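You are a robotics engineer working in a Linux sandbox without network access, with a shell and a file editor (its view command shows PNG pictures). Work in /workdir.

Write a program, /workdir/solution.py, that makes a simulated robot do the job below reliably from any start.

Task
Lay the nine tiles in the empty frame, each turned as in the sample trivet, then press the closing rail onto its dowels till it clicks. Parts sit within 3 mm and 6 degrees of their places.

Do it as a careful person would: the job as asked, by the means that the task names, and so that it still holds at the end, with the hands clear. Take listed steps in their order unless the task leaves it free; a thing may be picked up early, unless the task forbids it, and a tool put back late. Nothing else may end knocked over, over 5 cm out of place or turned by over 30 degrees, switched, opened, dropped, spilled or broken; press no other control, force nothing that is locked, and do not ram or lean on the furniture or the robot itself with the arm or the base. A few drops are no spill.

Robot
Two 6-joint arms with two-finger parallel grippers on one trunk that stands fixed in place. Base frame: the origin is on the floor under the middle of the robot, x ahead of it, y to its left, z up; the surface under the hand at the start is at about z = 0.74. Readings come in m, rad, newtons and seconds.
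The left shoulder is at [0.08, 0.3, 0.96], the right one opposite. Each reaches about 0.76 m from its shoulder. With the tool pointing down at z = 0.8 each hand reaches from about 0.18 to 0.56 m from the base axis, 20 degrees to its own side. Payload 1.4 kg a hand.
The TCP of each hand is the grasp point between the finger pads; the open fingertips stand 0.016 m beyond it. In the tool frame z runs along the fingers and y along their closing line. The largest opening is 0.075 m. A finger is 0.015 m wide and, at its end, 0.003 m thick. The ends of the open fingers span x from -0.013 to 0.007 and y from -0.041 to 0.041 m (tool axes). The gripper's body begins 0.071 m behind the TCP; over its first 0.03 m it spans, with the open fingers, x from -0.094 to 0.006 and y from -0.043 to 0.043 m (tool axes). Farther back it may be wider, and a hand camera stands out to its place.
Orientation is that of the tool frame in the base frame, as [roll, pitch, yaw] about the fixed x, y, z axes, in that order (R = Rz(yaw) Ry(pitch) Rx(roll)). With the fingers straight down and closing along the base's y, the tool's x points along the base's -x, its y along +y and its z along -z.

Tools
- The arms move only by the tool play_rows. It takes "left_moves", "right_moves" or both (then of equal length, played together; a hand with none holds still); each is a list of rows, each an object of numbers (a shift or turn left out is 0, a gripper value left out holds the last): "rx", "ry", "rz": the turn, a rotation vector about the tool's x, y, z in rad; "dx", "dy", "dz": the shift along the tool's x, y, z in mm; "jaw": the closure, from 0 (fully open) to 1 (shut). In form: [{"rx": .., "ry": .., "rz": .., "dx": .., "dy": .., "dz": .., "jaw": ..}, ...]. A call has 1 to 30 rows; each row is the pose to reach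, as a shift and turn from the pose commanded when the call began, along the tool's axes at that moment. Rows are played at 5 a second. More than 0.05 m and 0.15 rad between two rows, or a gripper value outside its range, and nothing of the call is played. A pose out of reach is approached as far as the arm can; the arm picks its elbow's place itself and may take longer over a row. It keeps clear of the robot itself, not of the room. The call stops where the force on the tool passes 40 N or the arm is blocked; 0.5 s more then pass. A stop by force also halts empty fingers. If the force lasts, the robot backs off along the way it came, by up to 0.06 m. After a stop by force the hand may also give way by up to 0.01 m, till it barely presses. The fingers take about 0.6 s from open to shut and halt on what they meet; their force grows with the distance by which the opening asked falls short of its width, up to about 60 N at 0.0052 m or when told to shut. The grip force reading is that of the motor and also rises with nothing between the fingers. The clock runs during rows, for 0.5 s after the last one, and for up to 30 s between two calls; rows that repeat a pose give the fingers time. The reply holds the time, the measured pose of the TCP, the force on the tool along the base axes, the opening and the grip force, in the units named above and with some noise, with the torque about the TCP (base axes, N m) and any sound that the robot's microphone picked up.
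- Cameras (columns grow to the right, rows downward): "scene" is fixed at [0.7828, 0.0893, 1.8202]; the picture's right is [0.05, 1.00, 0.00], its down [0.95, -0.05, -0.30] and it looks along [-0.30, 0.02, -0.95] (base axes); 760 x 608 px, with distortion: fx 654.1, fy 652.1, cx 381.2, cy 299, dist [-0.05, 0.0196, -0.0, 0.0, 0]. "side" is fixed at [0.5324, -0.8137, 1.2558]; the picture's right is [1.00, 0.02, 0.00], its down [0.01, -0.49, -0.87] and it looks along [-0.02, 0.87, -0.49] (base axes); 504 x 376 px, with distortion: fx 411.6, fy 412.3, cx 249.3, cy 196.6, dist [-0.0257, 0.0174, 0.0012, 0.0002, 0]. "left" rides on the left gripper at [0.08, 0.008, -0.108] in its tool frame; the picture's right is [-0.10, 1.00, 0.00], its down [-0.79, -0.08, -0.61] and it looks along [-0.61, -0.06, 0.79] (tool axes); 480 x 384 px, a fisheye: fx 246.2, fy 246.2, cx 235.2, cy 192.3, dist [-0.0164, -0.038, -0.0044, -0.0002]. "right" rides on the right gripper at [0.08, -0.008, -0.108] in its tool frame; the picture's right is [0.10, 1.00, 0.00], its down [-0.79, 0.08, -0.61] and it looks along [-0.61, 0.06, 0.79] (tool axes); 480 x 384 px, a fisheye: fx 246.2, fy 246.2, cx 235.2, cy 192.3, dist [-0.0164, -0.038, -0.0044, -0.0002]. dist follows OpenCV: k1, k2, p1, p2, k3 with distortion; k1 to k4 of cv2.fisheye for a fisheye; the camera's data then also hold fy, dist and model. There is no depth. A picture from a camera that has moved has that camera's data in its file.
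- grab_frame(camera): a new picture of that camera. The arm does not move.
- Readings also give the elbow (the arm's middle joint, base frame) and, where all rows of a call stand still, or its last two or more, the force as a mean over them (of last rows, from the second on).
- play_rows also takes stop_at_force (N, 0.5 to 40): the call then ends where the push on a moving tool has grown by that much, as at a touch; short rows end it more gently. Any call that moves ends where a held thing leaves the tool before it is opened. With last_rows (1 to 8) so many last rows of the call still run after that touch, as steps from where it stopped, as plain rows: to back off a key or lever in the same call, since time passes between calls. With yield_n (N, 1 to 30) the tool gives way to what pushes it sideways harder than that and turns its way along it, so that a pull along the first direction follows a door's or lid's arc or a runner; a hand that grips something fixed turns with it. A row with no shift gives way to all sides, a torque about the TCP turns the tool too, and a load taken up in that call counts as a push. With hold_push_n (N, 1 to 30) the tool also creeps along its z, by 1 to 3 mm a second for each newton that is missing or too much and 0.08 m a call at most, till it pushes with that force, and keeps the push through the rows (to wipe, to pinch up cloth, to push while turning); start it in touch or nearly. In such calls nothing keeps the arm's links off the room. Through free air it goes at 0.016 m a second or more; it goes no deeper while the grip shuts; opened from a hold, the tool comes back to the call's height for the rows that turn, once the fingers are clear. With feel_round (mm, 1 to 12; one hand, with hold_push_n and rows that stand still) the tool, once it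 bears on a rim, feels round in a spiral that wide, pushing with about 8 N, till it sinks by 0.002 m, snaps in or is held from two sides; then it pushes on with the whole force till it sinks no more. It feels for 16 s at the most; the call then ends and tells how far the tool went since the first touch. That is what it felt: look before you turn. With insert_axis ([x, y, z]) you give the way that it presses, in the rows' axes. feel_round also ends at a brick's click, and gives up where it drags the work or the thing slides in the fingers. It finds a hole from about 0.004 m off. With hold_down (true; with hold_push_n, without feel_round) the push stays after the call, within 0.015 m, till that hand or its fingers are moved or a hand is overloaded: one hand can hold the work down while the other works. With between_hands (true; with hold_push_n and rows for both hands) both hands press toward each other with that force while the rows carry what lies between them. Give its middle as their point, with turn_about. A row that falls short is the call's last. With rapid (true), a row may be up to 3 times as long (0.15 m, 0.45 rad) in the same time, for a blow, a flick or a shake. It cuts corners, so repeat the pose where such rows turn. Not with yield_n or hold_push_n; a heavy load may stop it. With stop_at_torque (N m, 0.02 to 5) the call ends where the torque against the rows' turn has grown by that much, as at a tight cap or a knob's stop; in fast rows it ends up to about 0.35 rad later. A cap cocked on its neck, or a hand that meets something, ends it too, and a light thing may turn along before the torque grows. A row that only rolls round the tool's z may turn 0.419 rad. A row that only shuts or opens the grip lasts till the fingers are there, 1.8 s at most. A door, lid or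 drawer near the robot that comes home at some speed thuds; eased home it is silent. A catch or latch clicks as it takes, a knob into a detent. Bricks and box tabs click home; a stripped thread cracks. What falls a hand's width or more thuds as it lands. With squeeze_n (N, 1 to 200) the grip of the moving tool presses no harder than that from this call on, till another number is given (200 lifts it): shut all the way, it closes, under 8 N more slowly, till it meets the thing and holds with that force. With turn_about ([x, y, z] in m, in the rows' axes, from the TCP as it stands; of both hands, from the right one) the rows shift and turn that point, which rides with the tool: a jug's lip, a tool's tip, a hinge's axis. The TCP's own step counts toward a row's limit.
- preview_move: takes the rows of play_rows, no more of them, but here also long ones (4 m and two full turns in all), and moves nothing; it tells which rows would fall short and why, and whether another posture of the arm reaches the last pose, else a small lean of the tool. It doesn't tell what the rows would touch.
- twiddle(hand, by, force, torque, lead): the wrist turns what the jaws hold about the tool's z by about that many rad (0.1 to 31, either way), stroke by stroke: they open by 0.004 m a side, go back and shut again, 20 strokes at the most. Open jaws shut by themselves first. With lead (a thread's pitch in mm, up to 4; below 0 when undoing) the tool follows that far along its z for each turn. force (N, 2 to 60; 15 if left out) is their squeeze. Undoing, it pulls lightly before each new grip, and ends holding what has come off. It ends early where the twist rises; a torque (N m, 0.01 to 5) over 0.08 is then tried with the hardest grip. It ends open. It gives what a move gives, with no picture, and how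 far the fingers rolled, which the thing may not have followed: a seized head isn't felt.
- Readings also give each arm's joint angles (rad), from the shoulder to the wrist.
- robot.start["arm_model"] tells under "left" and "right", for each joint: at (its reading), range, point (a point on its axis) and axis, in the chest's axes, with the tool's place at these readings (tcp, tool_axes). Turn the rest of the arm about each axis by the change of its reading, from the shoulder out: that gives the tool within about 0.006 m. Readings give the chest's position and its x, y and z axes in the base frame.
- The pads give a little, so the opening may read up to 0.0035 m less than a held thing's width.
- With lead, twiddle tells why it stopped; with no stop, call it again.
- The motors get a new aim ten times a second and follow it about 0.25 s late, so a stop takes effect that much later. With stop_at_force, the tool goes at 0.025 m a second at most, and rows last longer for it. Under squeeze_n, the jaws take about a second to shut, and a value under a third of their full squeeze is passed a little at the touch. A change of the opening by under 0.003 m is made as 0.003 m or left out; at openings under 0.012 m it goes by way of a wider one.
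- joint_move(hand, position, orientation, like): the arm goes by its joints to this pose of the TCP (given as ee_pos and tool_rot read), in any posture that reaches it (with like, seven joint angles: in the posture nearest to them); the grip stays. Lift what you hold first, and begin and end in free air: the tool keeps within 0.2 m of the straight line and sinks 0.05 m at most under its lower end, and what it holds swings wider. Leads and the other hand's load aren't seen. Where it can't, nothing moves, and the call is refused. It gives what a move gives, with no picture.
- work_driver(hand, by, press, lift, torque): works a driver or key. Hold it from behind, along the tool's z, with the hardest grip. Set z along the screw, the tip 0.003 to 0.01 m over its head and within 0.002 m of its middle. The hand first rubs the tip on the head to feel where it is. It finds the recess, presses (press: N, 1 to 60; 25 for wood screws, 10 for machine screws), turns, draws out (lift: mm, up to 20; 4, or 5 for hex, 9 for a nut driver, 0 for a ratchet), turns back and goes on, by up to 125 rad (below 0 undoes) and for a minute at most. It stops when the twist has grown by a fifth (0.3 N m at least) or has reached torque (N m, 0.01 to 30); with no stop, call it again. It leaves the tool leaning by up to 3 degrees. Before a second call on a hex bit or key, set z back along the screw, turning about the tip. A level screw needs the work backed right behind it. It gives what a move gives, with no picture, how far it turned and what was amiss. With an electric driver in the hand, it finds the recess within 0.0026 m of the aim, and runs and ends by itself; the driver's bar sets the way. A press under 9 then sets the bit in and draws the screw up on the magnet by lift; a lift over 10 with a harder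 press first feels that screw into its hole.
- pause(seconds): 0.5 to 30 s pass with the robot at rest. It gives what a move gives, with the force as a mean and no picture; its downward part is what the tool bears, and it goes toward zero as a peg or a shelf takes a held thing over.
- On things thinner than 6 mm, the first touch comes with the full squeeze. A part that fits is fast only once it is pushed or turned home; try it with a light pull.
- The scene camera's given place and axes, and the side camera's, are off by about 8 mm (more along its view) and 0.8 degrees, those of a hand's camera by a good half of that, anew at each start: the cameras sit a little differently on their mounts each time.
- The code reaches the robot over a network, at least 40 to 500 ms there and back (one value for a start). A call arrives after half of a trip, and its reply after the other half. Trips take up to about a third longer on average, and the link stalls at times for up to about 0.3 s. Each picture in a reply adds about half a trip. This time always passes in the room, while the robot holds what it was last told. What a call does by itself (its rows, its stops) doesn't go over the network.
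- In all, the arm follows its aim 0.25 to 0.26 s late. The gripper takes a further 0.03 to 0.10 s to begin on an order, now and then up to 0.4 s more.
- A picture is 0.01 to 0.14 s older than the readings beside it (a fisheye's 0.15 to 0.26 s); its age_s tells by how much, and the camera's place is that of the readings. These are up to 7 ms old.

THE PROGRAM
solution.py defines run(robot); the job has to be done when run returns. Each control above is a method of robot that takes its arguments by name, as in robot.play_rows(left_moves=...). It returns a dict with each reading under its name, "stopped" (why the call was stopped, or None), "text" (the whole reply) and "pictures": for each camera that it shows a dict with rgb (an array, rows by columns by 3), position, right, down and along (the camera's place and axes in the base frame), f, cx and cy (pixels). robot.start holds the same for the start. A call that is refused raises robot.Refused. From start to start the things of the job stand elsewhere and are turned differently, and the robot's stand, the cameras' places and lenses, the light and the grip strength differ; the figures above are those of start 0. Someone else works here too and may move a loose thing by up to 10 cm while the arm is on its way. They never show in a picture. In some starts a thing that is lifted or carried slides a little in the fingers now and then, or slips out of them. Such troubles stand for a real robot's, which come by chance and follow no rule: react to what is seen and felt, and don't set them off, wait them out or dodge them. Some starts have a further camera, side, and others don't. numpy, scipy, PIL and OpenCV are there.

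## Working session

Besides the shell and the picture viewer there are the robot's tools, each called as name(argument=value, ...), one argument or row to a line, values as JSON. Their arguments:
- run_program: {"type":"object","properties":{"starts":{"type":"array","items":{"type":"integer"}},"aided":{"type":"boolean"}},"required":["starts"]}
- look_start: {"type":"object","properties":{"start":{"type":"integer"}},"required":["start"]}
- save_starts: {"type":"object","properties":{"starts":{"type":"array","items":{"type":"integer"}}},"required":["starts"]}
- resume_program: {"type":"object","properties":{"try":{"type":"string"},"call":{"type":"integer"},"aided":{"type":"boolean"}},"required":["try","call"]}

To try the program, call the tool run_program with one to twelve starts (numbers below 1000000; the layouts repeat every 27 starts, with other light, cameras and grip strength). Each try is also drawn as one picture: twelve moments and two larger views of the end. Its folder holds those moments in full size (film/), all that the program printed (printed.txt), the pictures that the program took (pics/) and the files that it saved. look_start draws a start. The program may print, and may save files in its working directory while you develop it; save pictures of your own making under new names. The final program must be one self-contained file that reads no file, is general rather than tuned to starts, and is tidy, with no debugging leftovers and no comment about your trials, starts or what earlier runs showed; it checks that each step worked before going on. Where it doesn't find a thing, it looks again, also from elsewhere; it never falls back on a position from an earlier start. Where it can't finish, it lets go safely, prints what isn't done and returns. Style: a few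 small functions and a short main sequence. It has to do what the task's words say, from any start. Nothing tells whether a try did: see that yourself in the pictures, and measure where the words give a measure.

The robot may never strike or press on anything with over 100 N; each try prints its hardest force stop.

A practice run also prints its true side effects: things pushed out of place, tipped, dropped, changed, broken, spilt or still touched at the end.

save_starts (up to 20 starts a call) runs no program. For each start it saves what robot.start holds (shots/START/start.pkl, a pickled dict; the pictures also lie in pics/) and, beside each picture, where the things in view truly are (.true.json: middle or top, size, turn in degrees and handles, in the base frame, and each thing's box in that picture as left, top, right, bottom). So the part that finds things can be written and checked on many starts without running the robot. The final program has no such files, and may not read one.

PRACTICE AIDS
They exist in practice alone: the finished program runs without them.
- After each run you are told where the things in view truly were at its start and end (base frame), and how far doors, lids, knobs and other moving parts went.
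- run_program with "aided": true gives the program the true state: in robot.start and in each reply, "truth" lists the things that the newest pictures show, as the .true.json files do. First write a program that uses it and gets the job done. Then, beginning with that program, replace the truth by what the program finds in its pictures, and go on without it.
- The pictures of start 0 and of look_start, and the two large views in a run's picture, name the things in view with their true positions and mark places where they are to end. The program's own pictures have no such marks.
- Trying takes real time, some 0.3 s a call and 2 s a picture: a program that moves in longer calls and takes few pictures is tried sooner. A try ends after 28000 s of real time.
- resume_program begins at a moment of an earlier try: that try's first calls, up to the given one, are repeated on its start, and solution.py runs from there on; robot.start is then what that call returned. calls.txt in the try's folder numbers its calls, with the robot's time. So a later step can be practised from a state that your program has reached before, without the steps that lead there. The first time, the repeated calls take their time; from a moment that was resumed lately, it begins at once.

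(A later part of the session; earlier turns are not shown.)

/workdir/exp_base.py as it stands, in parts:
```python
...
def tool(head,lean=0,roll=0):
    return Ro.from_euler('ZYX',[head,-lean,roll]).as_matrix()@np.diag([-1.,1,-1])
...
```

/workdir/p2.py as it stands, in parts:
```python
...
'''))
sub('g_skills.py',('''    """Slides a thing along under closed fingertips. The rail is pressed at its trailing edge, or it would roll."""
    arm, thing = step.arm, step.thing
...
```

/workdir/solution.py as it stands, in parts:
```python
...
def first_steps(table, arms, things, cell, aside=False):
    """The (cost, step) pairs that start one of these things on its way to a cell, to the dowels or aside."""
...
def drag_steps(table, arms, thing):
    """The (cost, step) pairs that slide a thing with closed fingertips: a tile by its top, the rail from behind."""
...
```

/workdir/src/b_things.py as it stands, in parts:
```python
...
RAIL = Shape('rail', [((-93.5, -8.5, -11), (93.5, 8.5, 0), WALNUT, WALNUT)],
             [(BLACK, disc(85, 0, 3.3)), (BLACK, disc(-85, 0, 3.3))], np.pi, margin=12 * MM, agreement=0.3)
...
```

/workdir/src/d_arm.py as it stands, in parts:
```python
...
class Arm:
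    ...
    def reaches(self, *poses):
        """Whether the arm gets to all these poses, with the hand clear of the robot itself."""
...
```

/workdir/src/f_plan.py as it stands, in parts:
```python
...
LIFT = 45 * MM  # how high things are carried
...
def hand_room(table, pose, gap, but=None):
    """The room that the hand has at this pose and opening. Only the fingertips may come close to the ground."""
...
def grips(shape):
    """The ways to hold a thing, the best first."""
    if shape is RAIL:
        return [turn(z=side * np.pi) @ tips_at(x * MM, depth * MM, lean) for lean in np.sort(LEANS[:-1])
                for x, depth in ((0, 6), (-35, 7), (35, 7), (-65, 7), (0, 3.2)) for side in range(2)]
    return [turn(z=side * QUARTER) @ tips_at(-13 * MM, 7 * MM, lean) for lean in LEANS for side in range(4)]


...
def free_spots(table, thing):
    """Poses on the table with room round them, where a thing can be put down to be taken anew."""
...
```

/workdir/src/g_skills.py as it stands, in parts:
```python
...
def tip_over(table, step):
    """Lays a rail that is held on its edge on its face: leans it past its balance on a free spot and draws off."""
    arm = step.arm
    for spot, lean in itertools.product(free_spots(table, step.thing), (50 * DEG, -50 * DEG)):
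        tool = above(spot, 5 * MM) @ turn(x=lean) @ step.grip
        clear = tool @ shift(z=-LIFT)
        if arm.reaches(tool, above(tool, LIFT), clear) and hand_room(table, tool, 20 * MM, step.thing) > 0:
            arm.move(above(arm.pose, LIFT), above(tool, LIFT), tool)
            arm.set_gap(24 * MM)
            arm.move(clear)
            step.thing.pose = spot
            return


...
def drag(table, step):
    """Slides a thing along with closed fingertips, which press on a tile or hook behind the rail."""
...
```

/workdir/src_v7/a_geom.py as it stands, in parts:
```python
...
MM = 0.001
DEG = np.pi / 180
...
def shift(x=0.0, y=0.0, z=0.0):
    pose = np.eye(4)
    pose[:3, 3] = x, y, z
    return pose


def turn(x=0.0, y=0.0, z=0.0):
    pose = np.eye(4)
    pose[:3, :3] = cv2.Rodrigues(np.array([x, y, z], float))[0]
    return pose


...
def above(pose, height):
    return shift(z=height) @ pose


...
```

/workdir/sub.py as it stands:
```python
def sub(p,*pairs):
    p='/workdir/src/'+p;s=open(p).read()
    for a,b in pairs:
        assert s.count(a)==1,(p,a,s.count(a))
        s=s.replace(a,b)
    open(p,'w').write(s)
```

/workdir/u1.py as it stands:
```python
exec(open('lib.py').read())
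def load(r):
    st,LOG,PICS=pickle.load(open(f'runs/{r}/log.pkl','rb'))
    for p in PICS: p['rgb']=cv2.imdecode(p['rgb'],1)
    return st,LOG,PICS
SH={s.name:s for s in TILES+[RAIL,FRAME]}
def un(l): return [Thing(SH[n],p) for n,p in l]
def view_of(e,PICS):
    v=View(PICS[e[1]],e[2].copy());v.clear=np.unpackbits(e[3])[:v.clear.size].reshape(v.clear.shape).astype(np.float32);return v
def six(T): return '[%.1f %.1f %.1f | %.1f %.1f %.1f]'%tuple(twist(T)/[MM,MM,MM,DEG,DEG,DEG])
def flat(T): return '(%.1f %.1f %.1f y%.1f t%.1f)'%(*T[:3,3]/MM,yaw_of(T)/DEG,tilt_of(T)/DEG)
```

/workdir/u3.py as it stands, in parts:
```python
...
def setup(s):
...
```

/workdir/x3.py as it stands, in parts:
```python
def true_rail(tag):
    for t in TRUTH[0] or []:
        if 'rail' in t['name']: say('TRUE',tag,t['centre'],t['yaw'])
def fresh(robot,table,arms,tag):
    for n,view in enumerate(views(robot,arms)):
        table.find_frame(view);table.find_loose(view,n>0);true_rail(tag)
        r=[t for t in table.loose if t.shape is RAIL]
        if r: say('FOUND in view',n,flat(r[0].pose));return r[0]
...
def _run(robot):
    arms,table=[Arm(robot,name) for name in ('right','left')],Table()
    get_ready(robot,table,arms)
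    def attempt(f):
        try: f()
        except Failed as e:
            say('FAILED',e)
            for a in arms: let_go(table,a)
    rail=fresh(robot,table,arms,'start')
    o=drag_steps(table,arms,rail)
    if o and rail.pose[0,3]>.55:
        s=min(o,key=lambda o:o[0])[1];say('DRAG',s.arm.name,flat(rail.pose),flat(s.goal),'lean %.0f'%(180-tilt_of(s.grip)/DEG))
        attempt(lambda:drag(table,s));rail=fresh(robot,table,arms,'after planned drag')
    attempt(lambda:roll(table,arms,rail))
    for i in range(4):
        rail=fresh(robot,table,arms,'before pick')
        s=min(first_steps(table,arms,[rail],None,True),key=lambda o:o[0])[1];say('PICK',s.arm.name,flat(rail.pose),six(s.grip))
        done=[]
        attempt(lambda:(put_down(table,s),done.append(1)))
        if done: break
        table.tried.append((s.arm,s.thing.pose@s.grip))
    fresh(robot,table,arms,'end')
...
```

```bash
cd /workdir && cat > t42.py <<'E'
exec(open('u3.py').read().split("if __name__")[0])
for s in (0,6,12,15,24):
    st,arms,tb=setup(s);rail=next(t for t in tb.loose if t.shape is RAIL);tb.loose=[rail]
    for arm in arms:
      out=[];t0=time.time()
      for g in grips(RAIL)[::3]:
        o=[(i,l) for (i,spot),y,l in itertools.product(enumerate(free_spots(tb,rail)),(0,30,60),(48,-48)) for tool in [above(spot,5*MM)@turn(z=y*DEG)@turn(x=l*DEG)@g] if arm.reaches(tool,above(tool,LIFT),tool@shift(z=-LIFT)) and hand_room(tb,tool,20*MM,rail)>0]
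        out.append(len(o))
      print(s,arm.name,len(free_spots(tb,rail)),out,'%.1f'%(time.time()-t0),flush=True)
E
timeout 500 python3 t42.py
```

```text
0 right 12 [9, 10, 6, 9, 7, 10, 11, 7, 9, 5, 8, 7, 5, 8, 5, 11, 8] 2.2
0 left 12 [9, 8, 6, 9, 8, 11, 11, 9, 13, 7, 10, 8, 6, 10, 6, 12, 8] 2.3
6 right 12 [9, 8, 6, 9, 8, 11, 11, 9, 13, 7, 10, 8, 6, 10, 6, 12, 8] 2.2
6 left 12 [9, 10, 6, 9, 7, 10, 11, 7, 9, 5, 8, 7, 5, 8, 5, 11, 8] 2.3
12 right 12 [11, 11, 10, 12, 9, 14, 12, 9, 13, 7, 10, 9, 6, 10, 7, 13, 10] 2.4
12 left 12 [11, 12, 11, 11, 10, 13, 14, 9, 13, 6, 9, 8, 6, 9, 7, 13, 10] 2.3
15 right 12 [9, 10, 6, 9, 7, 10, 11, 7, 9, 5, 8, 7, 5, 8, 5, 11, 8] 2.2
15 left 12 [9, 8, 6, 9, 8, 11, 11, 9, 13, 7, 10, 8, 6, 10, 6, 12, 8] 2.2
24 right 12 [9, 8, 6, 9, 8, 11, 11, 9, 13, 7, 10, 8, 6, 10, 6, 12, 8] 2.3
24 left 12 [9, 10, 6, 9, 7, 10, 11, 7, 9, 5, 8, 7, 5, 8, 5, 11, 8] 2.2
```

```bash
cd /workdir && cat > /tmp/e5.py <<'E'
import sys,re; sys.path.insert(0,'/workdir')
from sub import sub
sub('g_skills.py',("""    for spot, lean in itertools.product(free_spots(table, step.thing), (50 * DEG, -50 * DEG)):
        tool = above(spot, 5 * MM) @ turn(x=lean) @ step.grip
""","""    for spot, yaw, lean in itertools.product(free_spots(table, step.thing), (0, 30, 60), (48, -48)):
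        tool = above(spot, 5 * MM) @ turn(z=yaw * DEG) @ turn(x=lean * DEG) @ step.grip
"""),("            step.thing.pose = spot\n","            step.thing.pose = spot @ turn(z=yaw * DEG)\n"))
E
python3 /tmp/e5.py
python3 - <<'E'
s=open('/workdir/x3.py').read()
a=s.index("    o=drag_steps");b=s.index("    attempt(lambda:roll")
s=s[:a]+"""    if not first_steps(table,arms,[rail],None,True):
        s=min(drag_steps(table,arms,rail),key=lambda o:o[0])[1];attempt(lambda:drag(table,s));rail=fresh(robot,table,arms,'after planned drag')
"""+s[b:]
s=s.replace("t['centre'],t['yaw'])","t['centre'],t['yaw'],t.get('tilt'))")
open('/workdir/x5.py','w').write(s)
E
./build.sh solution.py src/z_dev.py x5.py
```

```text
(no output)
```

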